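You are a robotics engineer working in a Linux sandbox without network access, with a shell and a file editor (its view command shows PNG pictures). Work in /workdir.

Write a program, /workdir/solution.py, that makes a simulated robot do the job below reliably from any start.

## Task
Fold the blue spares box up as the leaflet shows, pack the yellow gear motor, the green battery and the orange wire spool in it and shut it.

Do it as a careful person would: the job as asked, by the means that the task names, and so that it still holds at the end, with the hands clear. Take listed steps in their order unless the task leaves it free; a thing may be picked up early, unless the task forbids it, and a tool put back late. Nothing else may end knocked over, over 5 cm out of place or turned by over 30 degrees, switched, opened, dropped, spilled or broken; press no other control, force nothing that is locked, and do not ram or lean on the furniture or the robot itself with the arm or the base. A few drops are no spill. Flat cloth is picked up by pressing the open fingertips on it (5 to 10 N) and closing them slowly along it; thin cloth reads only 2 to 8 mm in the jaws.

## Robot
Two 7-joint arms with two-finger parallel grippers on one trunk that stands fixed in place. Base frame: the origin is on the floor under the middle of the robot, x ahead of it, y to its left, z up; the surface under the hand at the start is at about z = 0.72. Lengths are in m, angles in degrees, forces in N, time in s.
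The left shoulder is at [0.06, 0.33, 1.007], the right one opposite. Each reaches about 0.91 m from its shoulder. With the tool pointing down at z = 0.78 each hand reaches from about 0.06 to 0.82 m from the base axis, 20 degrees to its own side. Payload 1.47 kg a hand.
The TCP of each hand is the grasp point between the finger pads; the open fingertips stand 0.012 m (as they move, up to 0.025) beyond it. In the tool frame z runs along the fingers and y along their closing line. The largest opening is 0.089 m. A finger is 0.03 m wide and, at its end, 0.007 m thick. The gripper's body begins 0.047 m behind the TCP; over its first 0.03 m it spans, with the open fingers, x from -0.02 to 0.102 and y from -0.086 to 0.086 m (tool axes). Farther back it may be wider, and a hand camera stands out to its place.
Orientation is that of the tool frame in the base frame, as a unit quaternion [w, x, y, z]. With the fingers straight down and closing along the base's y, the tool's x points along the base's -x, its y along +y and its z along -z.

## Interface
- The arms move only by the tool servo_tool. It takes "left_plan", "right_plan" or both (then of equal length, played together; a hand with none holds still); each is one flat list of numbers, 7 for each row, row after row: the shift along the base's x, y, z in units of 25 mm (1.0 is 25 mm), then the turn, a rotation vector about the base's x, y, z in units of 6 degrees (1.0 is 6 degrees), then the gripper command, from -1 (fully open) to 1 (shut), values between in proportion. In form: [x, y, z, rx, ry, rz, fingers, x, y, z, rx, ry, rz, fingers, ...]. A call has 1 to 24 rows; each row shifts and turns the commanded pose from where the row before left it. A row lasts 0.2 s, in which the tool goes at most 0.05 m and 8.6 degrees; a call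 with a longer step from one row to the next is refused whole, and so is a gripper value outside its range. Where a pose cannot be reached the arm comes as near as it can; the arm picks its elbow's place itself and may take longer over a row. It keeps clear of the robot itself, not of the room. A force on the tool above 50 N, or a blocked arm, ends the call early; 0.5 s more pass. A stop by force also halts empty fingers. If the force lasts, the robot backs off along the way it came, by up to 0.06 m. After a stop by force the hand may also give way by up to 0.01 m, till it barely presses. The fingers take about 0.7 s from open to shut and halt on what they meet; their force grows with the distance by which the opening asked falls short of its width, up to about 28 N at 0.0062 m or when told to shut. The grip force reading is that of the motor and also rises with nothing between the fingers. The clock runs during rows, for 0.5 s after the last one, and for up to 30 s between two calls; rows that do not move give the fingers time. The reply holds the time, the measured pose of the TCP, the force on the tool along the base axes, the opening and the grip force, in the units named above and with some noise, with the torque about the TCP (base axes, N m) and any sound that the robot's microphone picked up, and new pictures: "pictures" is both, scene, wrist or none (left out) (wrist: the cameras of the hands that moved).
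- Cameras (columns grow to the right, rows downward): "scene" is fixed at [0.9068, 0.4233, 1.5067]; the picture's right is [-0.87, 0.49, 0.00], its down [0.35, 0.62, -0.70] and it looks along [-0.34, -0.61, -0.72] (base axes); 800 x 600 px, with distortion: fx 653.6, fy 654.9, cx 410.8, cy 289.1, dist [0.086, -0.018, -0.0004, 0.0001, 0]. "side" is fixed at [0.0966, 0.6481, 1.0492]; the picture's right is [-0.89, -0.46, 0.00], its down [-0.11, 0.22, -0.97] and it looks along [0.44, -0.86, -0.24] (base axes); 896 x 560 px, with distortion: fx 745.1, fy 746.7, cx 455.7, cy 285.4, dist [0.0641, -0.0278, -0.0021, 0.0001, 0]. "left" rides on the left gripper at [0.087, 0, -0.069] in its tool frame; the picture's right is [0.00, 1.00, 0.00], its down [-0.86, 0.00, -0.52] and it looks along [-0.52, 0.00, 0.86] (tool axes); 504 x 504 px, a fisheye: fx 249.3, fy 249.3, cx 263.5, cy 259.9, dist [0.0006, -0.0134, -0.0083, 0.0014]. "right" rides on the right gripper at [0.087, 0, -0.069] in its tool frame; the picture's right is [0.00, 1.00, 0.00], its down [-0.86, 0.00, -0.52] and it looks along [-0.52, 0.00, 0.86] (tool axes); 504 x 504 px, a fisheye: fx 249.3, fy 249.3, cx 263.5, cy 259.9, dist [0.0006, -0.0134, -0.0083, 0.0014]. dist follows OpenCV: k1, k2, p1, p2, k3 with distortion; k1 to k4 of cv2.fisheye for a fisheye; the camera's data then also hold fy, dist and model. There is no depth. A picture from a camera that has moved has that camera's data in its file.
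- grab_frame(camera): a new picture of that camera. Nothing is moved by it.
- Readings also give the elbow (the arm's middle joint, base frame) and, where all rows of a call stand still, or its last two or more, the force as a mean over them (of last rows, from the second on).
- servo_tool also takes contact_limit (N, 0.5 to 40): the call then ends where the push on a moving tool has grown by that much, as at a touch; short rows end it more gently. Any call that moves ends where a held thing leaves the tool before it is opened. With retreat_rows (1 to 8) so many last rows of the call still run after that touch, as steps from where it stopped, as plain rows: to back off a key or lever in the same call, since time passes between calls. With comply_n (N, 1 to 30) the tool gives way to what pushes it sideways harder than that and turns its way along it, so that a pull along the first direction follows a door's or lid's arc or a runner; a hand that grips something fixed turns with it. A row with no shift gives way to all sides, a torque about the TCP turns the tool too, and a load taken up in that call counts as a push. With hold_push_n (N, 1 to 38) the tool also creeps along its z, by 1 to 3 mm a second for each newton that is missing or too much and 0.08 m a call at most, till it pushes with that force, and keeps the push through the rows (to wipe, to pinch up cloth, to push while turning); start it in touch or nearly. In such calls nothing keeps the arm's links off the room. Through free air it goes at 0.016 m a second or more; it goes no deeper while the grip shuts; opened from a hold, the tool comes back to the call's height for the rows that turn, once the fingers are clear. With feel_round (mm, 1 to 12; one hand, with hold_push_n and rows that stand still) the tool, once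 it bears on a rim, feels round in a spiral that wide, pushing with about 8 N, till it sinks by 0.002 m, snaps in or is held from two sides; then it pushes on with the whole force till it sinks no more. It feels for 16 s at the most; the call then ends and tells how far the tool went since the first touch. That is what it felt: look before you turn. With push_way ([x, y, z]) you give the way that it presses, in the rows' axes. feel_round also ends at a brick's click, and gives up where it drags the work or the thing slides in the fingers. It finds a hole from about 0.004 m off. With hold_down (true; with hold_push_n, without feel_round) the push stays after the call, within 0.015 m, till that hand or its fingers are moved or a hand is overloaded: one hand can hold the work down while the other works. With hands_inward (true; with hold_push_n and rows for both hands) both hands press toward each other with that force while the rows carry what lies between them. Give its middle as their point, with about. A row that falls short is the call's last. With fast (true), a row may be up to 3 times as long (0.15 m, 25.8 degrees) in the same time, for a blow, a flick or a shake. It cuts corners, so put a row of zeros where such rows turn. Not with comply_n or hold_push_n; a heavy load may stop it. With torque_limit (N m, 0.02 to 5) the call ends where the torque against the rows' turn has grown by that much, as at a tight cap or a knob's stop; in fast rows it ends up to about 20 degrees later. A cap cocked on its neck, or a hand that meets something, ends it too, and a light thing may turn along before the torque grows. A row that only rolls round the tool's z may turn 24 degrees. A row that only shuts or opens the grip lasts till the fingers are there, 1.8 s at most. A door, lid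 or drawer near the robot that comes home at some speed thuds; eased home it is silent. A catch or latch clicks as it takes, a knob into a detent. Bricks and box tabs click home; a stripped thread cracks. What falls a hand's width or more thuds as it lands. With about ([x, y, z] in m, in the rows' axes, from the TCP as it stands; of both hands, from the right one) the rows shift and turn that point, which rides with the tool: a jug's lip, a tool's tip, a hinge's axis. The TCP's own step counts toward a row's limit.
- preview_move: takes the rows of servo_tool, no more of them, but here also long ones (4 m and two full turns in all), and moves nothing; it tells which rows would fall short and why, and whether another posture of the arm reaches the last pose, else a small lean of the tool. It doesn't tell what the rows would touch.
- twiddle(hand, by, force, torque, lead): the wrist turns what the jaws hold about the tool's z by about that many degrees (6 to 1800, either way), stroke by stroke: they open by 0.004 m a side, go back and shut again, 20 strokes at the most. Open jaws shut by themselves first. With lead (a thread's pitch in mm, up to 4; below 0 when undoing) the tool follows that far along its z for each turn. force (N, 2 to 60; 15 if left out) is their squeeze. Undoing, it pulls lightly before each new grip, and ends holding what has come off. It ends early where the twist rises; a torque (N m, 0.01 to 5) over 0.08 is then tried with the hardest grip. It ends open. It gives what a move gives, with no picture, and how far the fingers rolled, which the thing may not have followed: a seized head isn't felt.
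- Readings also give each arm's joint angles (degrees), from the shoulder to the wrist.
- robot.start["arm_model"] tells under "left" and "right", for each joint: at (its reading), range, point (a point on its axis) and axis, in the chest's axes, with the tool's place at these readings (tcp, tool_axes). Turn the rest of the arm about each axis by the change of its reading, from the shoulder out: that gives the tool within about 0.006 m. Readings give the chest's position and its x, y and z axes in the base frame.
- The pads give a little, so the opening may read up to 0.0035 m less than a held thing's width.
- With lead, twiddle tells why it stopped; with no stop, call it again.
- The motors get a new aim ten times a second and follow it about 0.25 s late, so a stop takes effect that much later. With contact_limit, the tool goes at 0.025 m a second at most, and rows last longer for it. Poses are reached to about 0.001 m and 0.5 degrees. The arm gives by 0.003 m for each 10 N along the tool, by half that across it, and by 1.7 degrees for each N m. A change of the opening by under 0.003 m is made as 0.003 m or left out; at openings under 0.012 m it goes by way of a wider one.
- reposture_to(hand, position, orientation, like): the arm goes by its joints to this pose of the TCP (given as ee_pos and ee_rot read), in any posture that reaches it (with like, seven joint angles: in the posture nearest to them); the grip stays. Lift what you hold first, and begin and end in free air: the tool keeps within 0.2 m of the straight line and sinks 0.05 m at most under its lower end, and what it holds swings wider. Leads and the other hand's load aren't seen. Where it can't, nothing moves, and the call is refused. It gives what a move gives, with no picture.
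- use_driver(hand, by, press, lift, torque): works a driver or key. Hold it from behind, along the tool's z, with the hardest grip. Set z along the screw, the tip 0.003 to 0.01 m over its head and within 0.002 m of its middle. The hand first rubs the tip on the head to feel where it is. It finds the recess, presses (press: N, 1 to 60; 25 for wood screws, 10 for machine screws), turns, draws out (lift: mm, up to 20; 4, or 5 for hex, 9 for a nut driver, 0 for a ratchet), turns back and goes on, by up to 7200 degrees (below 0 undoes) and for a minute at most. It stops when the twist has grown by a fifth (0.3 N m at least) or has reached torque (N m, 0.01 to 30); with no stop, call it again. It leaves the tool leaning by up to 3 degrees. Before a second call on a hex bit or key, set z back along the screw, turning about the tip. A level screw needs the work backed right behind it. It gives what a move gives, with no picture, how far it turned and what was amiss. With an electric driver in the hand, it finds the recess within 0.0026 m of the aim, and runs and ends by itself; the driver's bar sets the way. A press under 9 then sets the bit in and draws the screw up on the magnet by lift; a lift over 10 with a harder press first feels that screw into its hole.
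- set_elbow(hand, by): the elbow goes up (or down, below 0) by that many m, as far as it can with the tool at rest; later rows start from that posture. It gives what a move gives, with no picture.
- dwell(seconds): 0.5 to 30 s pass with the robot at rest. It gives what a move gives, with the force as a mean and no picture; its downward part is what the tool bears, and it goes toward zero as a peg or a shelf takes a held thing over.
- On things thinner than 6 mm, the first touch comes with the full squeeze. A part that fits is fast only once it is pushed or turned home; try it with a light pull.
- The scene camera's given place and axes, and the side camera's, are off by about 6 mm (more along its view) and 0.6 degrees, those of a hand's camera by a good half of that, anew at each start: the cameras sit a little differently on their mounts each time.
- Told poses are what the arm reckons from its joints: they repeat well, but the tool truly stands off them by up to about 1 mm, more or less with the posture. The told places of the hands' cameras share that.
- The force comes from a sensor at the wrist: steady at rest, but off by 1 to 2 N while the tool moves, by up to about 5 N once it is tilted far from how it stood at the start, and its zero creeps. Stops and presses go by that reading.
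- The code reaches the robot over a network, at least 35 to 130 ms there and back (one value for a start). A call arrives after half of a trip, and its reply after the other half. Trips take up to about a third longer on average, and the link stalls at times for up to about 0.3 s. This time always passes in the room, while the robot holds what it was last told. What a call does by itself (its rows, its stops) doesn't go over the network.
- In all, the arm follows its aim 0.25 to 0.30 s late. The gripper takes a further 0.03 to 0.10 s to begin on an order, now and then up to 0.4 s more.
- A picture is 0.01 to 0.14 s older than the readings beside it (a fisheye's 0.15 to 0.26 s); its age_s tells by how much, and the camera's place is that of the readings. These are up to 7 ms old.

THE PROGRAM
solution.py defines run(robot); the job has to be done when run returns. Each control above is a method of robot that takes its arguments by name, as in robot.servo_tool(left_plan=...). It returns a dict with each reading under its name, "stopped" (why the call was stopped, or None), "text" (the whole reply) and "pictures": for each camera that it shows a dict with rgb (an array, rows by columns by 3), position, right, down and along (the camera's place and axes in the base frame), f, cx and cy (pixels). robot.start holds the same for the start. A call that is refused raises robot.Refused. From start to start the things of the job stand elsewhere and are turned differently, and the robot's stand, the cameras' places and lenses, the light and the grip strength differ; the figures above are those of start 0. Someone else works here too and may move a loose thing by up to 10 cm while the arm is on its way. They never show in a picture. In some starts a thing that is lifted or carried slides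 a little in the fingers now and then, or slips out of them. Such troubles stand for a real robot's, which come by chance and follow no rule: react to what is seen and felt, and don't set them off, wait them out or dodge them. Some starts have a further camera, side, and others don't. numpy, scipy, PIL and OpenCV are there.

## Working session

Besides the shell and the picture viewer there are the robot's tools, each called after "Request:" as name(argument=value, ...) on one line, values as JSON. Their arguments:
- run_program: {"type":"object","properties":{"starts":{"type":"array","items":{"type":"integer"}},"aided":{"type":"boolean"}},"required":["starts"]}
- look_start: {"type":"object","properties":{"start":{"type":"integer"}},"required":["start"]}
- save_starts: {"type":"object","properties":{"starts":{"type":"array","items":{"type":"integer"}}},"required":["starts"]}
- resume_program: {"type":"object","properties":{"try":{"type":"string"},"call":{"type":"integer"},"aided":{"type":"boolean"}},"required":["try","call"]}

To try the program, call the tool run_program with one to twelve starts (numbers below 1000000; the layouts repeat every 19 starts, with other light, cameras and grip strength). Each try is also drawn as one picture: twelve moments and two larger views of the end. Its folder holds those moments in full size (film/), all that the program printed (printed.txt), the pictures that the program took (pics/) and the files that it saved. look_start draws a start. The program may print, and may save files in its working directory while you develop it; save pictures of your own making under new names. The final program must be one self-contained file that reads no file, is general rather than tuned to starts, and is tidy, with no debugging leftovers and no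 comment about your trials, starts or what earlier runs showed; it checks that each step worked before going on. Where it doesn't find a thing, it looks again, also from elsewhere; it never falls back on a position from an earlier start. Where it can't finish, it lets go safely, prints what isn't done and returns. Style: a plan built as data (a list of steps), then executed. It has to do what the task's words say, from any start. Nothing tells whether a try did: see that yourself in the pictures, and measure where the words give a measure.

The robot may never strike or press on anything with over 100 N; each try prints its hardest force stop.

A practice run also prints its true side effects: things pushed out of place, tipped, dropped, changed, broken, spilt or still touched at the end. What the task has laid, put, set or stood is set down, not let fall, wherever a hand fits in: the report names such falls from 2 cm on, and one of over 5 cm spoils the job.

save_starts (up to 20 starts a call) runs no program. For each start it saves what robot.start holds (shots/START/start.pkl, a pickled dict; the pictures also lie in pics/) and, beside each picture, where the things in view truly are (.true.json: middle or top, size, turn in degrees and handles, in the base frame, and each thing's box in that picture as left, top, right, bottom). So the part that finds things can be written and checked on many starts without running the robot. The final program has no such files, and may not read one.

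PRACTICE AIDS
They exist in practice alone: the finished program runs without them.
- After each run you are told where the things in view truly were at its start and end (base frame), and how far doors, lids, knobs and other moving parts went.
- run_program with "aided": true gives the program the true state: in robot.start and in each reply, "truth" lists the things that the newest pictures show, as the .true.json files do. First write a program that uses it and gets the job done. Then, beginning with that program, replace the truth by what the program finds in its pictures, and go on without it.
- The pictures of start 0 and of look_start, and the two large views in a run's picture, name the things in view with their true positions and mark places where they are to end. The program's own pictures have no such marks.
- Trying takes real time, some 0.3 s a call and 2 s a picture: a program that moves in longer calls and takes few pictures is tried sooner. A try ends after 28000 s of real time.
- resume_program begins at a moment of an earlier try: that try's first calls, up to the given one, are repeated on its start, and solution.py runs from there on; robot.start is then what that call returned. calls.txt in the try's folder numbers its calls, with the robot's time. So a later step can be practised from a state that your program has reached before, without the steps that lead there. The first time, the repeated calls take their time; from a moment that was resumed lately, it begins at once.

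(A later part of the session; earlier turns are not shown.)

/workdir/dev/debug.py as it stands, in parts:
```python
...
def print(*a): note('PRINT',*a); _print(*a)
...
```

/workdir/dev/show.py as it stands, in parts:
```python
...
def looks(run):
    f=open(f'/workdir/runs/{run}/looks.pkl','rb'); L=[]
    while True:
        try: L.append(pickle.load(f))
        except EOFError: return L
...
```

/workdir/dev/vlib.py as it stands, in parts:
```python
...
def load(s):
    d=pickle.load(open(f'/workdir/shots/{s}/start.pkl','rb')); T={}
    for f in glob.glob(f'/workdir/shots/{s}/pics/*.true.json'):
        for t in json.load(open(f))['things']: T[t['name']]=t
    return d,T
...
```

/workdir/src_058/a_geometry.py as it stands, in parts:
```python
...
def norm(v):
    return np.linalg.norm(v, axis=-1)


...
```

```bash
cd /workdir && cp -r src src_061
grep -hE '>>|!!|PRINT|REFUSED' runs/061_*/log.txt | grep -v 'heard: click' | cut -c1-220; python3 - <<'EOF'
import pickle,glob,numpy as np
for d in sorted(glob.glob('/workdir/runs/0[56][18]_start*')):
    try: f=open(d+'/looks.pkl','rb')
    except: continue
    last={}
    while True:
        try: L=pickle.load(f)
        except EOFError: break
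        for n in ('box leaflet','picking tray'):
            t=L['truth'].get(n)
            if t:
                c=np.array(t['centre'])*1000
                if n in last and np.linalg.norm(c-last[n][0])>1.5: print(d[-11:],n,last[n][1],'->',L['call'],c-last[n][0])
                last[n]=(c,L['call'])
EOF
grep -E 'STEP|slide|crew' runs/061_start56/log.txt | cut -c1-150
```

```text
 427   730    !! stopped in row 4 (right hand): the arm was blocked (hand on something outside); the commanded pose is now the measured one
 711  1212 PRINT pack the orange wire spool: the fingers did not shut on the orange wire spool
 675  1185    !! stopped in row 16 (right hand): the held thing left the tool; the commanded pose is now the measured one
 690  1205 PRINT pack the yellow gear motor: the right arm was stopped: stopped in row 16 (right hand): the held thing left the tool; the commanded pose is now the measured one
 610  1057 PRINT pack the yellow gear motor: the fingers do not go round the yellow gear motor
 644  1120    !! stopped in row 4 (right hand): the arm was blocked (hand on something outside); the commanded pose is now the measured one
058_start39 picking tray 739 -> 771 [-1.  5.  0.]
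061_start56 box leaflet 480 -> 505 [12. -3.  0.]
  41    55 STEP fold the right side
  51    74   crew right   merit [0.9] [ 0.4 -0.4 -0.9]  hold F [ 1.  -0.5 29. ]
  95   147 STEP fold the left side
  95   147   slide ((0, 'right', 0), 14, array([ 394.2,  317.8,  720.3, -149. ]), array([ 0.7, -0.8,  0.8,  1. ,  0.9,  1. ,  0.8,  0.4, -1. ,  0.6, -
 121   190   crew left  mirror merit [0.7] [ 0.5 -0.  -0.9]  hold F [ 0.1  0.9 29.2]
 162   260 STEP fold the right front ear in
 162   260   slide ((0, 'right', 0), 14, array([394.6, 279. , 720.3, -44.3]), array([ 1. , -0.4,  0.8,  0.3,  0.9,  0.1, -0.3,  0.5,  0.8, -1. , -0.2,
 188   303   crew right flip mirror merit [1.] [ 0.4  0.4 -0.9]  hold F [ 0.8  1.  28.9]
 204   334 STEP fold the left front ear in
 204   334   slide ((0, 'left', 0), 8, array([434.9, 279.9, 720.3,  15.6]), array([ 1. ,  1. , -0.3,  1. ,  1. ,  0.5,  1. ,  0.5,  0.4, -0.4,  0.5,  
 230   378   crew right   merit [1.] [ 0.4  0.3 -0.9]  hold F [ 1.   0.1 28.9]
 246   412 STEP fold the right back ear in
 256   427   crew left   merit [1.] [ 0.   0.5 -0.9]  hold F [-0.9 -0.6 29.2]
 273   464 STEP fold the left back ear in
 273   464   slide ((1, 'left', 1), 26, array([ 396.5,  321.6,  720.3, -149.8]), array([ 0.9,  1. ,  0.8,  0.3, -1. ,  0.5,  0. , -1. ,  0.5,  0.2,  0
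 300   512   crew left  mirror merit [1.] [ 0.5  0.  -0.9]  hold F [-1.2  1.8 29.7]
 317   548 STEP square the right side
 317   548   crew right   merit [1.] None  hold F 
 331   571 STEP square the left side
 331   571   crew left  mirror merit [0.8] None  hold F 
 345   592 STEP roll the front wall over and lock it
 345   592   slide ((1, 'left', 1), 26, array([438.5, 286.8, 720.3,  29.1]), array([ 0.8,  0.6,  0.4,  0.6, -0.7,  0.3,  0.6,  0.5,  0.7,  0.6,  0.8])
 372   642   crew right   merit [0.8] [ 0.4 -0.4 -0.9]  hold F [ 0.9 -0.9 34.9]
 436   744 STEP fold the back wall up
 436   744   crew left   merit [0.6] None hflip hold F 
 464   805 STEP lay the lid back
 464   805   slide ((1, 'right', 0), 10, array([398.1, 207.4, 720.3, -45.2]), array([ 0.8, -1. ,  0.5,  0.9,  0.8,  1. ,  1. ,  1. ,  0.1])) 2.7s
 490   852   crew left   merit [0.9] [ 0.4 -0.4 -0.9]  hold F [ 0.6 -0.4 24. ]
 505   884 STEP fold the right wing
 505   884   slide ((0, 'right', 0), 8, array([279. , 249.5, 720.3, -90.4]), array([ 1. ,  0.6, -0.4, -0.9,  0.8,  1. ,  1. , -1. ])) 2.0s
 531   929   crew right   merit [1.] [ 0.5  0.  -0.9]  hold F [-0.4 -0.9 32.9]
 569   997 STEP fold the left wing
 579  1012   crew left  mirror merit [0.6] [ 0.4 -0.4 -0.9]  hold F [ 1.   0.3 32. ]
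 618  1080 STEP fold the tuck
 618  1080   slide ((0, 'right', 0), 6, array([360.2, 209.9, 720.3, -45.3]), array([0.9, 0.7, 1. , 1. , 1. , 0.1])) 1.9s
 648  1126   crew left   merit [0.9] [ 0.4  0.4 -0.8]  hold F [-0.1  0.3 26.5]
 689  1193 STEP stand the back wall up again
 689  1193   crew left   merit [0.7] None  hold F 
 716  1250 STEP pack the yellow gear motor
 716  1250   crew right   merit [1.] None  hold F 
 742  1291 STEP pack the green battery
 742  1291   crew right   merit [1.] None  hold F 
 768  1330 STEP pack the orange wire spool
 768  1330   crew right   merit [1.] None  hold F 
 794  1371 STEP shut the lid
 794  1371   slide ((0, 'left', 0), 8, array([481.8, 292. , 720.3,  14.4]), array([1.])) 1.4s
 810  1399   crew left  mirror merit [1.] None  hold F 
```

```bash
cd /workdir && ls && wc -l src/*.py && cat build.sh && diff -r src src_061 && echo same
```

```text
build.sh
dev
last.sh
pics
runs
shots
solution.py
src
src_055
src_057
src_058
src_061
start0
tmp.png
tools_sum.py
   84 src/a_geometry.py
   79 src/b_blank.py
  299 src/c_vision.py
  170 src/d_arms.py
  155 src/e_choosing.py
  228 src/f_job.py
  269 src/g_folding.py
  145 src/h_packing.py
   88 src/i_plan.py
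 1517 total
#!/bin/bash
# ./build.sh            -> final program;  ./build.sh dev "STOP=...;..." -> with harness
cd /workdir; cat src/*.py > solution.py
if [ "$1" = dev ]; then echo -e "\nSTOP=None; MAXSTEPS=99; RESUME=None; TRACE=True\n$2" >> solution.py; cat dev/debug.py >> solution.py; fi
python3 -c "import ast;ast.parse(open('/workdir/solution.py').read())" && wc -l solution.py
same
```

```bash
cd /workdir && cat src/a_*.py src/b_*.py src/c_*.py
```

```text
"""Fold the blue spares box, pack the three parts into it and shut it.

Lengths are in mm and angles in degrees. A pose is a 4x4 matrix; a hand's pose is that of the
middle of its shut fingertips, with z along the fingers and x toward its camera.
"""
import itertools
import re
from contextlib import suppress
from dataclasses import dataclass, field
from functools import partial

import cv2
import numpy as np
from scipy import ndimage
from scipy.spatial.transform import Rotation


class Setback(Exception):
    """A step did not go as it should."""


# ---------------------------------------------------------------- geometry

X, Y, Z = np.eye(3)
SAME = np.eye(4)
MIRROR_X = np.diag([-1.0, 1, 1, 1])
MIRROR_Y = np.diag([1.0, -1, 1, 1])
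HALF_TURN = MIRROR_X @ MIRROR_Y
inv = np.linalg.inv


def cos(degrees):
    return np.cos(np.radians(degrees))


def sin(degrees):
    return np.sin(np.radians(degrees))


def bearing(x, y):
    return np.degrees(np.arctan2(y, x))


def wrap(degrees):
    return (degrees + 180) % 360 - 180


def norm(v):
    return np.linalg.norm(v, axis=-1)


def unit(v):
    return v / (norm(v)[..., None] + 1e-12)


def dot(a, b):
    return (a * b).sum(-1)


def shift(x=0.0, y=0.0, z=0.0):
    pose = np.eye(4)
    pose[:3, 3] = x, y, z
    return pose


def turn(axis, degrees=1.0, about=(0, 0, 0)):
    pose = np.eye(4)
    pose[:3, :3] = Rotation.from_rotvec(np.multiply(axis, degrees), degrees=True).as_matrix()
    pose[:3, 3] = about - pose[:3, :3] @ about
    return pose


def carry(pose, points):
    """The points moved by a pose, or by each of a stack of poses."""
    return points @ np.swapaxes(pose[..., :3, :3], -1, -2) + pose[..., None, :3, 3]


def tool(at, camera=0, lean=0, toward=0, corner=0):
    """Fingers down with the camera on the bearing `camera` and the wrist leaning `toward` a bearing.

    The point of the fingertips that is `corner` along the tool's x lies `at` the given place.
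    """
    down = np.diag([1.0, -1, -1, 1])
    return shift(*at) @ turn(Z, toward) @ turn(Y, lean) @ turn(Z, camera - toward) @ down @ shift(-corner)


# ---------------------------------------------------------------- the box

CARD = 3.0
WALL = 44.0


def both_halves(half):
    return half + [(-x, y) for x, y in half[::-1]]


def left_and_right(name, parent, crease, outward, outline):
    return {f'{side} {name}': (parent.format(side), (sign * crease[0], crease[1]), 90 - sign * (90 - outward),
                               [(sign * x, y) for x, y in outline])
            for side, sign in (('right', 1), ('left', -1))}


# The flat blank, with the origin under the middle of its base and y toward the lid. For each panel:
# the panel that it hangs on, a point on its crease, the bearing in which it lies from there, and its outline.
PANELS = {
    'base': (None, (0, 0), 0, both_halves([(81.5, -61.5), (81.5, 61.5)])),
    **left_and_right('side', 'base', (81.5, 0), 0, [(81.5, -58.3), (121.5, -58.3), (121.5, 58.3), (81.5, 58.3)]),
    **left_and_right('front ear', '{} side', (81.5, -58.3), -90,
                     [(84.5, -58.3), (84.5, -110.8), (110, -110.8), (120, -90.8), (120, -58.3)]),
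    **left_and_right('back ear', '{} side', (81.5, 58.3), 90,
                     [(84.5, 58.3), (84.5, 106), (110, 106), (120, 86), (120, 58.3)]),
    'front wall': ('base', (0, -61.5), -90, both_halves([(81.5, -61.5), (81.5, -102.5)])),
    'wall top': ('front wall', (0, -102.5), -90, both_halves([(78, -102.5), (78, -109.2)])),
    'inner wall': ('wall top', (0, -109.2), -90,
                   both_halves([(77.7, -109.2), (75.5, -148), (62, -148), (60, -150.8), (30, -150.8), (28, -148)])),
    'back wall': ('base', (0, 61.5), 90, both_halves([(80.5, 61.5), (80.5, 102.6)])),
    'lid': ('back wall', (0, 102.6), 90, both_halves([(77, 102.6), (77, 215.5)])),
    **left_and_right('wing', 'lid', (77, 159.4), 0,
                     [(77, 108.2), (91, 115.7), (102, 129), (109.2, 145.7), (109.2, 195.7), (77, 208.7)]),
    'tuck': ('lid', (0, 215.5), 90, both_halves([(71.5, 215.5), (60.5, 247.5)])),
}


def panel_poses(shape):
    """Where each panel is, for the crease angles in `shape` (flat where it has none)."""
    poses = {None: SAME}
    for name, (parent, crease, outward, _) in PANELS.items():
        poses[name] = poses[parent] @ turn((sin(outward), -cos(outward), 0), shape.get(name, 0), (*crease, CARD / 2))
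    return np.array([poses[name] for name in PANELS])


def trace(outline):
    """Points along a polygon, each with the direction of its edge."""
    corners, points = np.array(outline, float), []
    for a, b in zip(corners, np.roll(corners, -1, 0)):
        count = int(norm(b - a) / 5) + 1
        points += [(*(a + (b - a) * (k + 0.5) / count), *unit(b - a)) for k in range(count)]
    return np.array(points)


def sample_blank():
    """Points along the panels' outlines and points spread over the panels, each after its panel's index."""
    rim, faces = [], []
    for index, (_, _, _, outline) in enumerate(PANELS.values()):
        corners = np.float32(outline)
        rim += [(index, *point) for point in trace(outline)]
        grid = [np.linspace(low + 2, high - 2, int((high - low) / 16) + 2) for low, high in zip(corners.min(0), corners.max(0))]
        faces += [(index, *point) for point in itertools.product(*grid)
                  if cv2.pointPolygonTest(corners, np.float32(point), False) >= 0]
    return np.array(rim), np.array(faces)


RIM, FACES = sample_blank()


def folded(shape, samples, height=CARD / 2):
    """The samples of the flat blank, at a height in the card, where they lie in a folded shape."""
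    flat = np.c_[samples[:, 1:3], np.broadcast_to(height, len(samples)), np.ones(len(samples))]
    return np.einsum('nij,nj->ni', panel_poses(shape)[samples[:, 0].astype(int)], flat)[:, :3]


def hover_height(shape):
    return max(110, folded(shape, RIM)[:, 2].max() + 45)


# ---------------------------------------------------------------- seeing

TABLE_COLOUR = np.float32([215, 180, 127])
TABLE_HEIGHT = 720.0
OWN_HAND = 400    # the row of a hand camera's picture from which the gripper fills it
CELL = 5.0
GRID_X, GRID_Y = np.arange(100, 950, CELL), np.arange(-650, 750, CELL)


def grid_at(height):
    return np.stack(np.broadcast_arrays(GRID_X[:, None], GRID_Y, height), -1)


def cells(points):
    """Indices into a map of the table."""
    return tuple(np.clip((points[..., k] - axis[0]) / CELL + 0.5, 0, len(axis) - 1).astype(int)
                 for k, axis in enumerate((GRID_X, GRID_Y)))


class Camera:
    """What is learnt about a camera: how it sits off its told place, and its colour cast."""

    def __init__(self):
        self.mount = SAME
        self.gain, self.samples = np.ones(3, np.float32), 0

    def balance(self, colours):
        """Take the colour cast from the wood among colours seen on the table, till enough of it has been seen."""
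        wood = colours[(colours[..., 2] < 0.76 * colours[..., 0]) & (colours[..., 0] > 90)]
        if self.samples < min(len(wood), 1000):
            paleness = wood[:, 2] / wood[:, 0]
            wood = wood[paleness < np.percentile(paleness, 15) + 0.06]
            self.gain, self.samples = TABLE_COLOUR / np.median(wood, 0), len(wood)


class View:
    """One picture."""

    def __init__(self, camera, picture):
        self.camera, self.lens = camera, picture
        self.told = shift(*1000 * np.array(picture['position']))
        self.told[:3, :3] = np.transpose([picture['right'], picture['down'], picture['along']])
        rgb = picture['rgb'].astype(np.float32) + 6
        camera.balance(self.read(rgb, grid_at(TABLE_HEIGHT)[55:110, 80:200]))
        self.rgb = cv2.GaussianBlur(rgb * camera.gain, (0, 0), 0.7)
        red, _, blue = np.moveaxis(self.rgb, -1, 0)
        self.tint = blue - red
        self.card = (blue > 1.42 * red) & (blue > 32)
        self.bare = (blue < 0.72 * red) & (red > 40)
        self.bare[OWN_HAND:] &= picture['model'] != 'fisheye'

    def pixels(self, points, mount=None):
        pose = self.told @ (self.camera.mount if mount is None else mount)
        x, y, z = np.moveaxis((points - pose[:3, 3]) @ pose[:3, :3], -1, 0)
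        k = self.lens['dist']
        if self.lens['model'] == 'fisheye':
            off = np.hypot(x, y) + 1e-9
            angle = np.minimum(np.arctan2(off, z), 1.5)
            scale = angle * np.polyval([*k[3::-1], 1], angle ** 2) / off
            u, v = x * scale, y * scale
        else:
            x, y = (np.clip(w / np.maximum(z, 1), -1.2, 1.2) for w in (x, y))
            square = x * x + y * y
            scale = np.polyval([k[4], k[1], k[0], 1], square)
            u = x * scale + 2 * k[2] * x * y + k[3] * (square + 2 * x * x)
            v = y * scale + 2 * k[3] * x * y + k[2] * (square + 2 * y * y)
        return np.stack([self.lens['f'] * u + self.lens['cx'], self.lens['fy'] * v + self.lens['cy']], -1)

    def shows(self, look):
        return look(*np.moveaxis(self.rgb, -1, 0))

    def read(self, image, points):
        return sample(image, self.pixels(points))

    def overlap(self, place, shape):
        """How many more pixels of card than of table the model covers."""
        rim = np.int32(np.rint(self.pixels(carry(place, folded(shape, RIM)))))
        mask = np.zeros(self.card.shape, np.uint8)
        for index in range(len(PANELS)):
            cv2.fillPoly(mask, [rim[RIM[:, 0] == index]], 1)
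        return int(self.card[mask > 0].sum()) - int(self.bare[mask > 0].sum())

    def silhouette(self, place, shape):
        """The rim samples that should show against the table: which, on what face, their pixels and outward normals."""
        panels, panel = place @ panel_poses(shape), RIM[:, 0].astype(int)
        face = (dot(self.told[:3, 3] - panels[:, :3, 3], panels[:, :3, 2]) > CARD / 2)[panel].astype(int)
        spot = self.pixels(carry(place, folded(shape, RIM, CARD * face)))
        ahead = self.pixels(carry(place, folded(shape, np.c_[panel, RIM[:, 1:3] + RIM[:, 3:5]], CARD * face))) - spot
        mask = np.zeros(np.multiply(self.card.shape, 3), np.uint8)
        for index in range(len(PANELS)):
            cv2.fillPoly(mask, [np.int32(np.rint(3 * spot[panel == index]))], 1)
        which = np.tile(np.arange(len(RIM)), 2)
        normal = np.concatenate([unit(ahead)[:, ::-1] * signs for signs in ((1, -1), (-1, 1))])
        inside = sample(mask, 3 * (spot[which] + np.array([-2.5, 1, 2.5, 4, 6])[:, None, None] * normal)) > 0.5
        keep = inside[0] & ~inside[1:].any(0) & (norm(ahead)[which] > 0.3 * np.median(norm(ahead)))
        return which[keep], face[which[keep]], spot[which[keep]], normal[keep]

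    def edges(self, spot, normal, reach):
        """How far along each normal the card gives way to the table (nan where not), and where the picture says otherwise."""
        steps = np.arange(-reach - 2.5, reach + 3, 0.5)
        line = spot[:, None] + steps[:, None] * normal[:, None]
        tint, card, bare = (sample(image, line) for image in (self.tint, self.card, self.bare))
        bend = tint[:, 5:-5] - (tint[:, :-10] + tint[:, 10:]) / 2
        edge = (bend[:, :-1] > 0) & (bend[:, 1:] <= 0) & (card[:, :-11] > 0.5) & (bare[:, 11:] > 0.5)
        offset = np.where(edge, steps[5:-6] + 0.5 * bend[:, :-1] / (np.abs(np.diff(bend)) + 1e-6), np.inf)
        offset = np.take_along_axis(offset, np.abs(offset).argmin(1)[:, None], 1)[:, 0]
        ends = len(steps) // 2 - 4
        return np.where(edge.any(1), offset, np.nan), (bare[:, :ends] > 0.5).all(1) | (card[:, -ends:] > 0.5).all(1)


def sample(image, pixels):
    if not pixels.size:
        return np.zeros(pixels.shape[:-1] + image.shape[2:])
    return cv2.remap(image if image.dtype == np.uint8 else np.float32(image), np.float32(pixels), None, cv2.INTER_LINEAR)


def agreement(views, place, shape, reach=2):
    """How many points of the model's outline the pictures bear out, and how many they speak against."""
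    counts = np.zeros(2)
    for view in views:
        offset, against = view.edges(*view.silhouette(place, shape)[2:], reach)
        counts += np.isfinite(offset).sum(), (against & np.isnan(offset)).sum()
    return counts


def matches(views, place, shape, least, doubt=0.3, reach=2):
    borne_out, gainsaid = agreement(views, place, shape, reach)
    return borne_out >= least and gainsaid <= doubt * borne_out + 15


def fit(views, place, shape, creases=(), cameras=(), reaches=(10, 6, 4, 2, 2)):
    """Bring the model's outline onto the pictures' by moving the box and the named creases.

    With `cameras`, their mounts are found as well.
    """
    spread = np.r_[30, 30, 10, [8] * len(creases),
                   [4, 4, 4, 0.4, 0.4, 0.4] * len(cameras), [0.7] * 3 * len(views) * bool(cameras)]

    def model(values):
        own, angles, mounts, drifts = np.split(values, np.cumsum([3, len(creases), 6 * len(cameras)]))
        return (place @ shift(*own[:2]) @ turn(Z, own[2]),
                {**shape, **{name: shape.get(name, 0) + change for name, change in zip(creases, angles)}},
                {camera: shift(*mount[:3]) @ turn(mount[3:]) for camera, mount in zip(cameras, mounts.reshape(-1, 6))},
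                dict(zip(views, drifts.reshape(-1, 3))))

    def misses(values, pairs):
        at, angles, mounts, drifts = model(values)
        faces = carry(at, np.array([folded(angles, RIM, height) for height in (0, CARD)]))
        return np.concatenate([dot(view.pixels(faces[face, which] + drifts.get(view, 0), mounts.get(view.camera)) - seen, normal)
                               for view, which, face, seen, normal in pairs])

    values = np.zeros(len(spread))
    for reach in reaches:
        pairs = []
        for view in views:
            which, face, spot, normal = view.silhouette(*model(values)[:2])
            offset = view.edges(spot, normal, reach)[0]
            found = np.isfinite(offset)
            pairs.append((view, which[found], face[found], (spot + offset[:, None] * normal)[found], normal[found]))
        miss = misses(values, pairs)
        slopes = np.transpose([(misses(values + 0.01 * nudge, pairs) - miss) / 0.01 for nudge in np.eye(len(values))])
        change = np.zeros(len(values))
        for _ in range(4):
            weighted = slopes.T / (1 + ((miss + slopes @ change) * 4 / reach) ** 2)
            change = -np.linalg.solve(weighted @ slopes + np.diag(spread ** -2.0), weighted @ miss + values / spread ** 2)
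        values = values + change
        for camera, mount in model(values)[2].items():
            camera.mount = mount
    return model(values)[:2]


def search(views, shape, table, turns):
    """Where on the table, at one of the turns, a box of this shape covers the most card and the least wood."""
    points = folded(shape, FACES)
    levels, level = np.unique(np.rint(points[:, 2] / 10), return_inverse=True)
    votes = np.array([sum(view.read(view.card - 2.0 * view.bare, grid_at(table + 10 * height)) for view in views)
                      for height in levels])
    votes = np.pad(votes, ((0, 0), (60, 60), (60, 60)))
    best = []
    for degrees in turns:
        offsets = np.int32(np.rint(carry(turn(Z, degrees), points)[:, :2] / CELL)) + 60
        score = sum(votes[k, i:i + len(GRID_X), j:j + len(GRID_Y)] for k, (i, j) in zip(level, offsets))
        i, j = np.unravel_index(score.argmax(), score.shape)
        best.append((score[i, j], GRID_X[i], GRID_Y[j], degrees))
    _, x, y, degrees = max(best)
    return shift(x, y, table) @ turn(Z, degrees)


def yellow(red, green, blue):
    return (np.log(green / blue) - 2 * np.abs(np.log(green / red)) > 0.2) & (green > 50)


def green(red, green, blue):
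    return (green > 1.2 * red) & (green > 1.15 * blue) & (green > 30)


def orange(red, green, blue):
    return (green < 0.66 * red) & (blue < 0.55 * red) & (red > 50)


def pale(red, green, blue):
    return 8 * np.log(np.minimum(red, 1.25 * blue))


def oblong(left, right, near, far):
    return trace([(left, near), (right, near), (right, far), (left, far)])


@dataclass
class Part:
    """A part lies with its length along y. Its marks are patches: how each looks, at which heights, and its outline."""
    colour: object
    length: float
    height: float
    marks: list
    contrast: float = 0.33
    grips: tuple = (0, 180)


PARTS = {
    'yellow gear motor': Part(yellow, 61, 22, [(yellow, (7, 25), oblong(-9.5, 9.5, -30.5, 17.5)),
                                               (pale, (15,), np.r_[oblong(11, 18, -23, -17), oblong(-18, -11, -23, -17)][::2])]),
    'green battery': Part(green, 68, 19, [(green, (5, 22), oblong(-18.5, 18.5, -34, 34))]),
    'orange wire spool': Part(orange, 48, 28, [(pale, (32,), trace([(24 * cos(a), 24 * sin(a)) for a in range(0, 360, 10)]))],
                              0.85, range(0, 360, 30)),
}


def spot_part(views, part, table, within):
    """Roughly where on the map's cells `within` a part's colour shows, or None."""
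    grid = grid_at(table + 4 + part.height / 2)
    votes = sum(np.minimum(ndimage.gaussian_filter(view.read(view.shows(part.colour), grid), 3), 0.25) for view in views) * within
    if votes.max() < 0.04:
        return None
    peaks, _ = ndimage.label(votes > 0.7 * votes.max())
    return grid[peaks == peaks.flat[votes.argmax()]].mean(0) * (1, 1, 0) + table * Z


def find_part(view, part, near, reach=150, share=1.0):
    """The pose of a part that lies within `reach` of a point of the table and shows a `share` of its contrast, or None."""
    grid = near + np.stack(np.broadcast_arrays(np.arange(400), np.arange(400)[:, None], 0), -1) - (200, 200, 0)
    patches = [(ndimage.gaussian_filter(np.min([view.read(view.shows(look), grid + height * Z) for height in heights], 0), 1.2),
                [np.vstack([rim[:, :2] + rim[:, :1:-1] * (-off, off) for off in offs]) for offs in ((1.3, 3), (-1.3, -3))]) for look, heights, rim in part.marks]

    def best_spot(spots, degrees):
        spin = turn(Z, degrees)[:2, :2]
        steps = [np.subtract(*(sample(image, spots[:, None] + points @ spin.T) for points in pair)) for image, pair in patches]
        contrast = np.clip(np.hstack(steps), -1, 1).mean(1)
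        best = (contrast > contrast.max() - 0.01) & (norm(spots - spots[contrast.argmax()]) < 8)
        return contrast.max(), *spots[best].mean(0), degrees

    x, y, degrees = 200, 200, 0
    for shifts, turns in ((np.arange(-reach, reach + 1, 3), np.arange(0, 360, 7.5)), (np.arange(-4, 4.1, 0.5), np.arange(-8, 9))):
        spots = np.array(list(itertools.product(x + shifts, y + shifts)))
        contrast, x, y, degrees = max(best_spot(spots, angle) for angle in degrees + turns)
    return shift(*near + (x - 200, y - 200, 0)) @ turn(Z, degrees) if contrast > share * part.contrast else None


class Room:
    """What stands on the table beside the box: the tray, the leaflet that leans away behind it, and the table's edges."""

    LOW, LEVEL = 36, 10

    def __init__(self, views, place):
        self.table = place[2, 3]
        grid = grid_at(self.table)
        wood = seen = shine = 0
        for view in views:
            red, green, _ = np.moveaxis(view.rgb, -1, 0)
            lit = view.rgb.max(-1) > 45
            lit[OWN_HAND:] &= view.lens['model'] != 'fisheye'
            plain = lit & view.bare & (green > 0.78 * red) & (green < 0.92 * red)
            wood, seen, shine = (total + view.read(image, grid) for total, image in ((wood, plain), (seen, lit), (shine, plain * red)))
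        rise = np.diff(ndimage.gaussian_filter1d(np.percentile(shine / (seen + 0.01), 60, axis=1), 1), prepend=0)
        self.edge = GRID_X[np.argmax(rise * (GRID_X < place[0, 3]) * (GRID_X > 150))]
        blank = np.zeros(grid.shape[:2], bool)
        blank[cells(carry(place, folded({}, np.r_[RIM[:, :3], FACES])))] = True
        blank = ndimage.binary_dilation(ndimage.binary_closing(blank, iterations=3), iterations=1)
        taken = ndimage.binary_opening((wood < 0.4 * seen + 0.01) & ~blank, iterations=2, border_value=1) | (grid[..., 0] < self.edge)
        sides = GRID_Y[np.mean(taken[GRID_X > self.edge], 0) < 0.85][[0, -1]]
        self.top = (grid[..., 0] > self.edge) & (GRID_Y > sides[0] + 20) & (GRID_Y < sides[1] - 20)
        self.parts = {name: spot_part(views, part, self.table, self.top & (grid[..., 0] < 800)) for name, part in PARTS.items()}
        tray = np.any([norm(grid - at) < 100 for at in self.parts.values() if at is not None] + [~self.top], 0)
        tall = ndimage.binary_opening(taken & ~tray, iterations=3)
        foot = np.where(tall.any(0), GRID_X[tall.argmax(0)], np.inf)
        foot = ndimage.grey_erosion(np.minimum(foot, 2000), structure=-0.4 * CELL * np.abs(np.arange(-16, 17)))
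        height = np.clip(1.4 * (grid[..., 0] - foot) + self.LEVEL, 0, 330) * tall
        solid = height[..., None] > self.LEVEL * np.arange(45)
        self.to_tall = ndimage.distance_transform_edt(~solid, (CELL, CELL, self.LEVEL)) if solid.any() else solid + 999.0
        self.free, self.open = (CELL * (ndimage.distance_transform_edt(~mask) - ndimage.distance_transform_edt(mask))
                                for mask in (taken, taken & self.top | (grid[..., 0] < 185)))

    def clearance(self, points, plan):
        """How far the points are from the leaflet and from low things, by the map `free` (of bare table) or `open`."""
        height = points[..., 2] - self.table
        tall = self.to_tall[(*cells(points), np.clip(height / self.LEVEL + 0.5, 0, 44).astype(int))]
        return np.minimum(tall, np.maximum(plan[cells(points)], height - self.LOW))
```

```bash
cd /workdir && cat src/d_*.py src/e_*.py
```

```text
# ---------------------------------------------------------------- the arms

SHOULDER = {'left': np.array([60.0, 330, 1007]), 'right': np.array([60.0, -330, 1007])}
OTHER = {'left': 'right', 'right': 'left'}
RIGHT_LIMIT = -480    # no arm goes farther to the right, where a wall may stand
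TIP = 24.3
WIDE = 88.8
UPPER_ARM, FOREARM, WRIST_OFFSET, HAND_LENGTH = 297.7, 351.2, 76.0, 247.0 + TIP

# Balls (x, y, z, radius) that cover a shut hand, in its own frame.
HAND_BALLS = np.array([
    (0, 0, -16, 16), (0, 0, -48, 26), (0, 27, -74, 26), (0, -27, -74, 26), (0, 18, -108, 36),
    (0, -18, -108, 36), (-45, 0, -115, 22), (-45, 0, -140, 22), (94, 0, -105, 32), (65, 0, -140, 28),
    (0, 0, -145, 50), (0, 0, -190, 48), (0, 0, -235, 48), (0, 0, -275, 50)], float)
ARM_RADII = np.r_[HAND_BALLS[:, 3], 55, 50, 50, 50, 50, 55, 62, 62]


def nearest_side(point):
    return min(SHOULDER, key=lambda side: norm(point - SHOULDER[side]))


def posture(side, poses):
    """Elbow-up postures for a stack of poses: joint angles, reach to spare and the covering balls' centres."""
    along, camera = poses[..., :3, 2], poses[..., :3, 0]
    flange = poses[..., :3, 3] - HAND_LENGTH * along - SHOULDER[side]
    forearm = unit(flange)
    for _ in range(4):
        outward = unit(forearm - dot(forearm, along)[..., None] * along)
        wrist = flange - WRIST_OFFSET * outward
        ahead, span = unit(wrist * (1, 1, 0)), norm(wrist)
        slope = bearing(wrist[..., 2], dot(wrist, ahead))
        upper, lower = (slope + sign * np.degrees(np.arccos(np.clip((a * a + span ** 2 - b * b) / (2 * a * span), -1, 1)))
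                        for sign, a, b in ((-1, UPPER_ARM, FOREARM), (1, FOREARM, UPPER_ARM)))
        pitch = lower + 12.75
        forearm = sin(pitch)[..., None] * ahead + cos(pitch)[..., None] * Z
    elbow = UPPER_ARM * (sin(upper)[..., None] * ahead + cos(upper)[..., None] * Z)
    level, bend = np.cross(Z, ahead), unit(np.cross(forearm, along))
    sign = 1 if side == 'right' else -1
    joints = np.stack([
        sign * bearing(ahead[..., 0], ahead[..., 1]), upper - 10.16, 0 * span, pitch - upper + 10.16,
        sign * bearing(dot(level, bend), dot(np.cross(level, bend), forearm)),
        np.degrees(np.arccos(np.clip(dot(forearm, along), -1, 1))),
        sign * bearing(dot(outward, camera), dot(np.cross(outward, camera), along))], -1)
    links = [wrist - back * forearm for back in (0, 60, 120, 180, 240, 300)] + [elbow, 0.7 * elbow]
    balls = np.concatenate([carry(poses, HAND_BALLS[:, :3]), np.stack(links, -2) + SHOULDER[side]], -2)
    return joints, UPPER_ARM + FOREARM - span, balls


class Hand:
    """One arm. Its poses and forces are given in `frame`; `roll` tells how the hand is turned over."""

    def __init__(self, rig, side):
        self.rig, self.side = rig, side
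        self.frame = self.roll = SAME
        self.zero = np.zeros(3)
        self.gap = self.opening()
        self.aim = self.held_at = self.measured()
        self.relief = None    # the opening and the poses by which the hand lets go of what it holds

    def use(self, frame=SAME, flipped=False):
        self.frame, self.roll = frame, roll_for(frame, flipped)

    def reading(self, name):
        return np.array(self.rig.reply[f'{self.side}_{name}'], float)

    def opening(self):
        return 1000 * float(self.reading('finger_gap'))

    def measured(self):
        pose = shift(*1000 * self.reading('ee_pos'))
        pose[:3, :3] = Rotation.from_quat(np.roll(self.reading('ee_rot'), -1)).as_matrix()
        return pose @ shift(z=TIP)

    def local(self, pose):
        return inv(self.frame) @ pose @ self.roll

    def point(self, corner=0):
        """Where the fingertips' point at `corner` along the tool's x is."""
        return (self.local(self.measured()) @ shift(corner))[:3, 3]

    def push(self):
        name = 'mean force' if f'{self.side}_mean force' in self.rig.reply else 'ft_force'
        return self.reading(name)

    def tare(self):
        self.zero = self.push()

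    def force(self):
        return (self.push() - self.zero) @ self.frame[:3, :3]

    def move(self, *poses, step=40, rest=0, gap=None, **options):
        """Go through the poses in straight lines. Tells whether a touch ended the way early."""
        self.gap = self.gap if gap is None else gap
        grip = 1 - 2 * self.gap / WIDE
        rows, aims, last = [], [], self.aim @ shift(z=-TIP)
        for pose in poses:
            goal = self.frame @ pose @ self.roll @ shift(z=-TIP)
            way = goal[:3, 3] - last[:3, 3]
            spin = Rotation.from_matrix(goal[:3, :3] @ last[:3, :3].T).as_rotvec(degrees=True)
            count = int(max(norm(way) / step, norm(spin) / 8) + 0.999) or 1
            for _ in range(count):
                last = shift(*way / count) @ turn(spin, 1 / count, last[:3, 3]) @ last
                rows.append([*way / count / 25, *spin / count / 6, grip])
                aims.append(last)
        rows += [[0] * 6 + [grip]] * rest
        aims += [last] * rest
        for first in range(0, len(rows), 24):
            plan = [float(value) for row in rows[first:first + 24] for value in row]
            stopped = self.rig.call('servo_tool', **{self.side + '_plan': plan}, **options)['stopped']
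            self.aim = self.measured() if stopped else aims[first:first + 24][-1] @ shift(z=TIP)
            if stopped and 'contact_limit' in options:
                return True
            if stopped:
                raise Setback(f'the {self.side} arm was stopped: {stopped}')
        return False

    def nudge(self, x=0, y=0, z=0, **options):
        return self.move(shift(x, y, z) @ self.local(self.aim), **options)

    def swing(self, goal):
        centre = goal @ shift(z=-TIP)
        stopped = self.rig.call('reposture_to', hand=self.side, position=(centre[:3, 3] / 1000).tolist(),
                                orientation=np.roll(Rotation.from_matrix(goal[:3, :3]).as_quat(), 1).tolist(),
                                like=posture(self.side, goal)[0].tolist())['stopped']
        self.aim = self.measured()
        if stopped:
            raise Setback(f'the {self.side} arm was stopped: {stopped}')

    def draw_back(self):
        """A little higher and nearer to the place before the shoulder."""
        home = 70 * unit((SHOULDER[self.side] + 200 * X - self.aim[:3, 3]) * (1, 1, 0))
        self.move(self.local(shift(*home[:2], np.clip(980 - self.aim[2, 3], 0, 70)) @ self.aim), step=25)

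    def fly(self, pose):
        """Go through free air to a pose, in the elbow-up posture. While there is no way, the hands that are free draw back."""
        goal = self.frame @ pose @ self.roll
        for _ in range(2):
            with suppress(Setback):
                return self.swing(goal)
            for hand in self.rig.hands.values():
                if not hand.relief:
                    hand.draw_back()
        self.swing(goal)


def roll_for(frame, flipped):
    """The hand is the same turned by half a turn or mirrored, but for the side that its camera is on."""
    return (MIRROR_Y if np.linalg.det(frame) < 0 else SAME) @ (HALF_TURN if flipped else SAME)


class Rig:
    """The robot, with its last reply and its two hands."""

    def __init__(self, robot):
        self.robot, self.reply = robot, robot.start
        self.clicks = 0
        self.hands = {side: Hand(self, side) for side in SHOULDER}

    def call(self, control, **arguments):
        try:
            self.reply = getattr(self.robot, control)(**arguments)
        except self.robot.Refused as reason:
            raise Setback(f'{control} was refused: {reason}') from None
        self.clicks += sum(line.count('click') for line in re.findall('heard:.*', self.reply['text']))
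        return self.reply

    def wait(self, seconds):
        self.call('dwell', seconds=seconds)


# ---------------------------------------------------------------- choosing hands and places

FAIR = 0.45    # the merit from which a step is done where the box stands
ASIDE = {'left': tool((300, 570, TABLE_HEIGHT + 250)), 'right': tool((290, -375, TABLE_HEIGHT + 250))}


@dataclass
class Step:
    """A step of the plan. It is done in one of its `frames` on the box, which may be mirrored."""
    name: str
    work: object
    frames: list
    way: list                                    # poses that the working hand passes
    hold: tuple = None                           # x, y and force with which the other hand holds the box down
    assist: list = None                          # poses that the other hand passes toward the end
    folds: dict = field(default_factory=dict)    # for each crease, the angle that it should keep and how far it may fall short
    meanwhile: dict = field(default_factory=dict)  # angles that other creases take while the step is done
    clicks: int = 0                              # how many tabs have to click home
    may_flip: bool = True                        # whether the working hand may have its camera on the other side
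    part: str = None                             # what the working hand has to fetch

    def result(self, shape):
        return {**shape, **{name: angles[0] for name, angles in self.folds.items()}}


def above(pose, shape):
    return shift(z=max(0, hover_height(shape) - pose[2, 3])) @ pose


def comfort(room, side, poses):
    """How easily an arm takes each run of poses (1 with ease, 0 barely), and where its balls then are."""
    joints, spare, balls = posture(side, poses)
    elbow, pitch, roll = (joints[..., k] for k in (3, 5, 6))
    margins = [spare / 45, (170 - elbow) / 20, (pitch - 10) / 20, (168 - abs(roll)) / 20, (180 - abs(roll - roll[..., :1])) / 20,
               (room.clearance(balls[..., 0, :], room.free) - 8) / 12,
               (room.clearance(balls, room.open) - ARM_RADII)[..., 1:].min(-1) / 25,
               (balls[..., :len(HAND_BALLS), 0] - HAND_BALLS[:, 3] - 120).min(-1) / 30,
               (balls[..., 1] - ARM_RADII - RIGHT_LIMIT).min(-1) / 40]
    return np.min(margins, (0, -1)), balls


def least_gap(first, second):
    """Between an arm in some poses and the other arm in some poses, given by their balls."""
    radii = [np.tile(np.float32(ARM_RADII + 10 * (ARM_RADII > 49)), balls.shape[-3]) for balls in (first, second)]
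    a, b = (np.float32(balls.reshape(*balls.shape[:-3], len(sizes), 3)) for balls, sizes in zip((first, second), radii))
    squares = dot(a, a)[..., None] + dot(b, b)[..., None, :] - 2 * a @ np.swapaxes(b, -1, -2)
    return (np.sqrt(np.maximum(squares, 0)) - radii[0][:, None] - radii[1]).min((-1, -2))


def stands(step, shape, frame):
    """The poses in which a leaning hand can hold the box down without touching its walls."""
    poses = np.array([tool((*step.hold[:2], CARD + 2 * abs(sin(camera))), toward + camera, 30, toward, 15 * cos(camera))
                      for toward in range(0, 360, 45) for camera in range(0, 360, 90)])
    walls = np.concatenate([folded({**state, **step.meanwhile}, np.r_[RIM[:, :3], FACES]) for state in (shape, step.result(shape))])
    balls = carry(frame @ poses @ roll_for(frame, False), HAND_BALLS[:, :3])
    gaps = (norm(balls[:, :, None] - walls[walls[:, 2] > 8]).min(-1, initial=999) - HAND_BALLS[:, 3]).min(-1)
    return poses[gaps >= min(-3, gaps.max())]


def overhang(shape):
    """Points of the box that stand higher than its walls."""
    points = folded(shape, np.r_[RIM[::2, :3], FACES])
    return points[points[:, 2] > WALL + 5]


def headroom(shape, places, spot):
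    """How freely a hand comes down on a spot of the table beside the lid (1 with ease, 0 barely)."""
    return (norm((carry(places, overhang(shape)) - spot)[..., :2]).min(-1, initial=999) - 65) / 40


def choices(step, shape, room, places):
    """Each way of doing a step, with its merit, its best stand and whether its assisting hand is flipped at each place."""
    for index, frame in enumerate(step.frames):
        at = (places @ frame)[:, None]
        rolls = np.array([roll_for(frame, flipped) for flipped in (False, True)])
        way = np.array([above(step.way[0], shape), above(step.way[-1], step.result(shape)), *step.way])
        holds = stands(step, shape, frame) if step.hold else None
        for side in SHOULDER:
            if step.hold:
                hold_ease, hold_balls = comfort(room, OTHER[side], (at @ holds @ rolls[0])[:, :, None])
            if step.assist:
                help_ease, help_balls = comfort(room, OTHER[side], at[:, None] @ np.array(step.assist) @ rolls[:, None])
            for flipped, roll in enumerate(rolls[:1 + step.may_flip]):
                merit, balls = comfort(room, side, at @ way @ roll)
                stand = helper_flipped = [None] * len(places)
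                if room.parts.get(step.part) is not None:
                    spot = room.parts[step.part]
                    reach = min(posture(side, tool(spot))[1] / 45, (norm((spot - ASIDE[OTHER[side]][:3, 3])[:2]) - 180) / 60)
                    merit = np.minimum(merit, np.minimum(reach, headroom(shape, places, spot)))
                if step.hold:
                    ease = np.minimum(hold_ease, merit[:, None] + 0.1 * np.minimum(hold_ease, 2))
                    rows, columns = np.nonzero(ease > -0.4)
                    ease[rows, columns] = np.minimum(ease[rows, columns], least_gap(balls[rows], hold_balls[rows, columns]) / 25 + 0.4)
                    merit, stand = np.minimum(merit, ease.max(1)), holds[ease.argmax(1)]
                if step.assist:
                    ease = np.minimum(help_ease, least_gap(balls[:, None, -1 if step.hold else 2:], help_balls) / 25 + 0.8)
                    merit, helper_flipped = np.minimum(merit, ease.max(1)), ease.argmax(1)
                yield (index, side, flipped), merit, stand, helper_flipped


def merits(steps, shape, room, places, every=1):
    """How well the steps, or every so many of them, can be done at each place."""
    shapes = list(itertools.accumulate(steps, lambda before, step: step.result(before), initial=shape))
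    return np.clip([np.max([merit for _, merit, _, _ in choices(step, before, room, places)], 0)
                    for step, before in list(zip(steps, shapes))[::every]], -1, 1)


def plan_slide(steps, shape, room, place, grips, may_turn):
    """The grip and the places along the way that slide the box to where the steps go best, or None if it is there."""
    offsets = [20 * np.arange(min(0, (low - now) // 20), max(0, (high - now) // 20) + 1)
               for now, low, high in zip(place[:2, 3], (room.edge + 60, -150), (620, 450))]
    places = np.array([[shift(x, y) for y in offsets[1]] for x in offsets[0]])[:, :, None] \
        @ place @ np.array([turn(Z, 7.5 * k) for k in range(48)])
    start = (np.abs(offsets[0]).argmin(), np.abs(offsets[1]).argmin(), 0)
    rim = folded(shape, RIM[::4])
    clear, resting = (np.array([room.clearance(carry(row, rim), plan).min(-1) for row in places]) for plan in (room.open, room.free))
    toll = np.where(clear > min(0, clear[start]) - 4, 1 + np.maximum(0, 5 - clear / 4) ** 2, np.inf)
    toll[..., 1:] *= 1 if may_turn else np.inf
    lengths = norm(np.moveaxis(np.indices((3, 3, 3)) - 1, 0, -1))

    def around(costs):
        return np.pad(np.pad(costs, ((0, 0), (0, 0), (1, 1)), 'wrap'), ((1, 1), (1, 1), (0, 0)), constant_values=np.inf)

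    routes = {}
    for (index, grip), side, flipped in itertools.product(enumerate(grips), SHOULDER, (0, 1)):
        poses = (places @ grip @ roll_for(grip, flipped))[..., None, :, :]
        if comfort(room, side, poses[start])[0] > 0:
            ease = np.array([comfort(room, side, row)[0] for row in poses])
            price = np.where(ease > 0, toll + 4 * np.maximum(0, 1 - ease), np.inf)
            costs = np.full(toll.shape, np.inf)
            costs[start] = 0
            for _ in range(60):
                costs = np.minimum(costs, price + ndimage.grey_erosion(around(costs), structure=-lengths)[1:-1, 1:-1, 1:-1])
            routes[index, side, flipped] = costs
    if not routes:
        return None
    cost = np.min(list(routes.values()), 0)
    nodes = np.argwhere((resting > 8) & np.isfinite(cost))
    nodes = np.r_[[start], nodes[((nodes - start) % 2 == 0).all(1)]]
    for every, count in ((4, 120), (1, 1)):
        table = merits(steps, shape, room, places[tuple(nodes.T)], every)
        effort, outlook = cost[tuple(nodes.T)], np.maximum(table, -0.1)
        ranking = 1.5 * table[0] + 4 * np.minimum(table[0], FAIR) + outlook.min(0) + outlook.mean(0) - 0.001 * effort - 0.2 * (effort > 0)
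        nodes = nodes[np.argsort(-ranking)[:count]]
    node = tuple(nodes[0])
    grip = min(routes, key=lambda key: routes[key][node])
    path, costs = [], around(routes[grip])
    while node != start:
        path.insert(0, places[node])
        i, j, k = node
        move = np.unravel_index((costs[i:i + 3, j:j + 3, k:k + 3] + lengths + 1e9 * (lengths == 0)).argmin(), (3, 3, 3))
        node = (i + move[0] - 1, j + move[1] - 1, (k + move[2] - 1) % 48)
    return (*grip, path) if path else None
```

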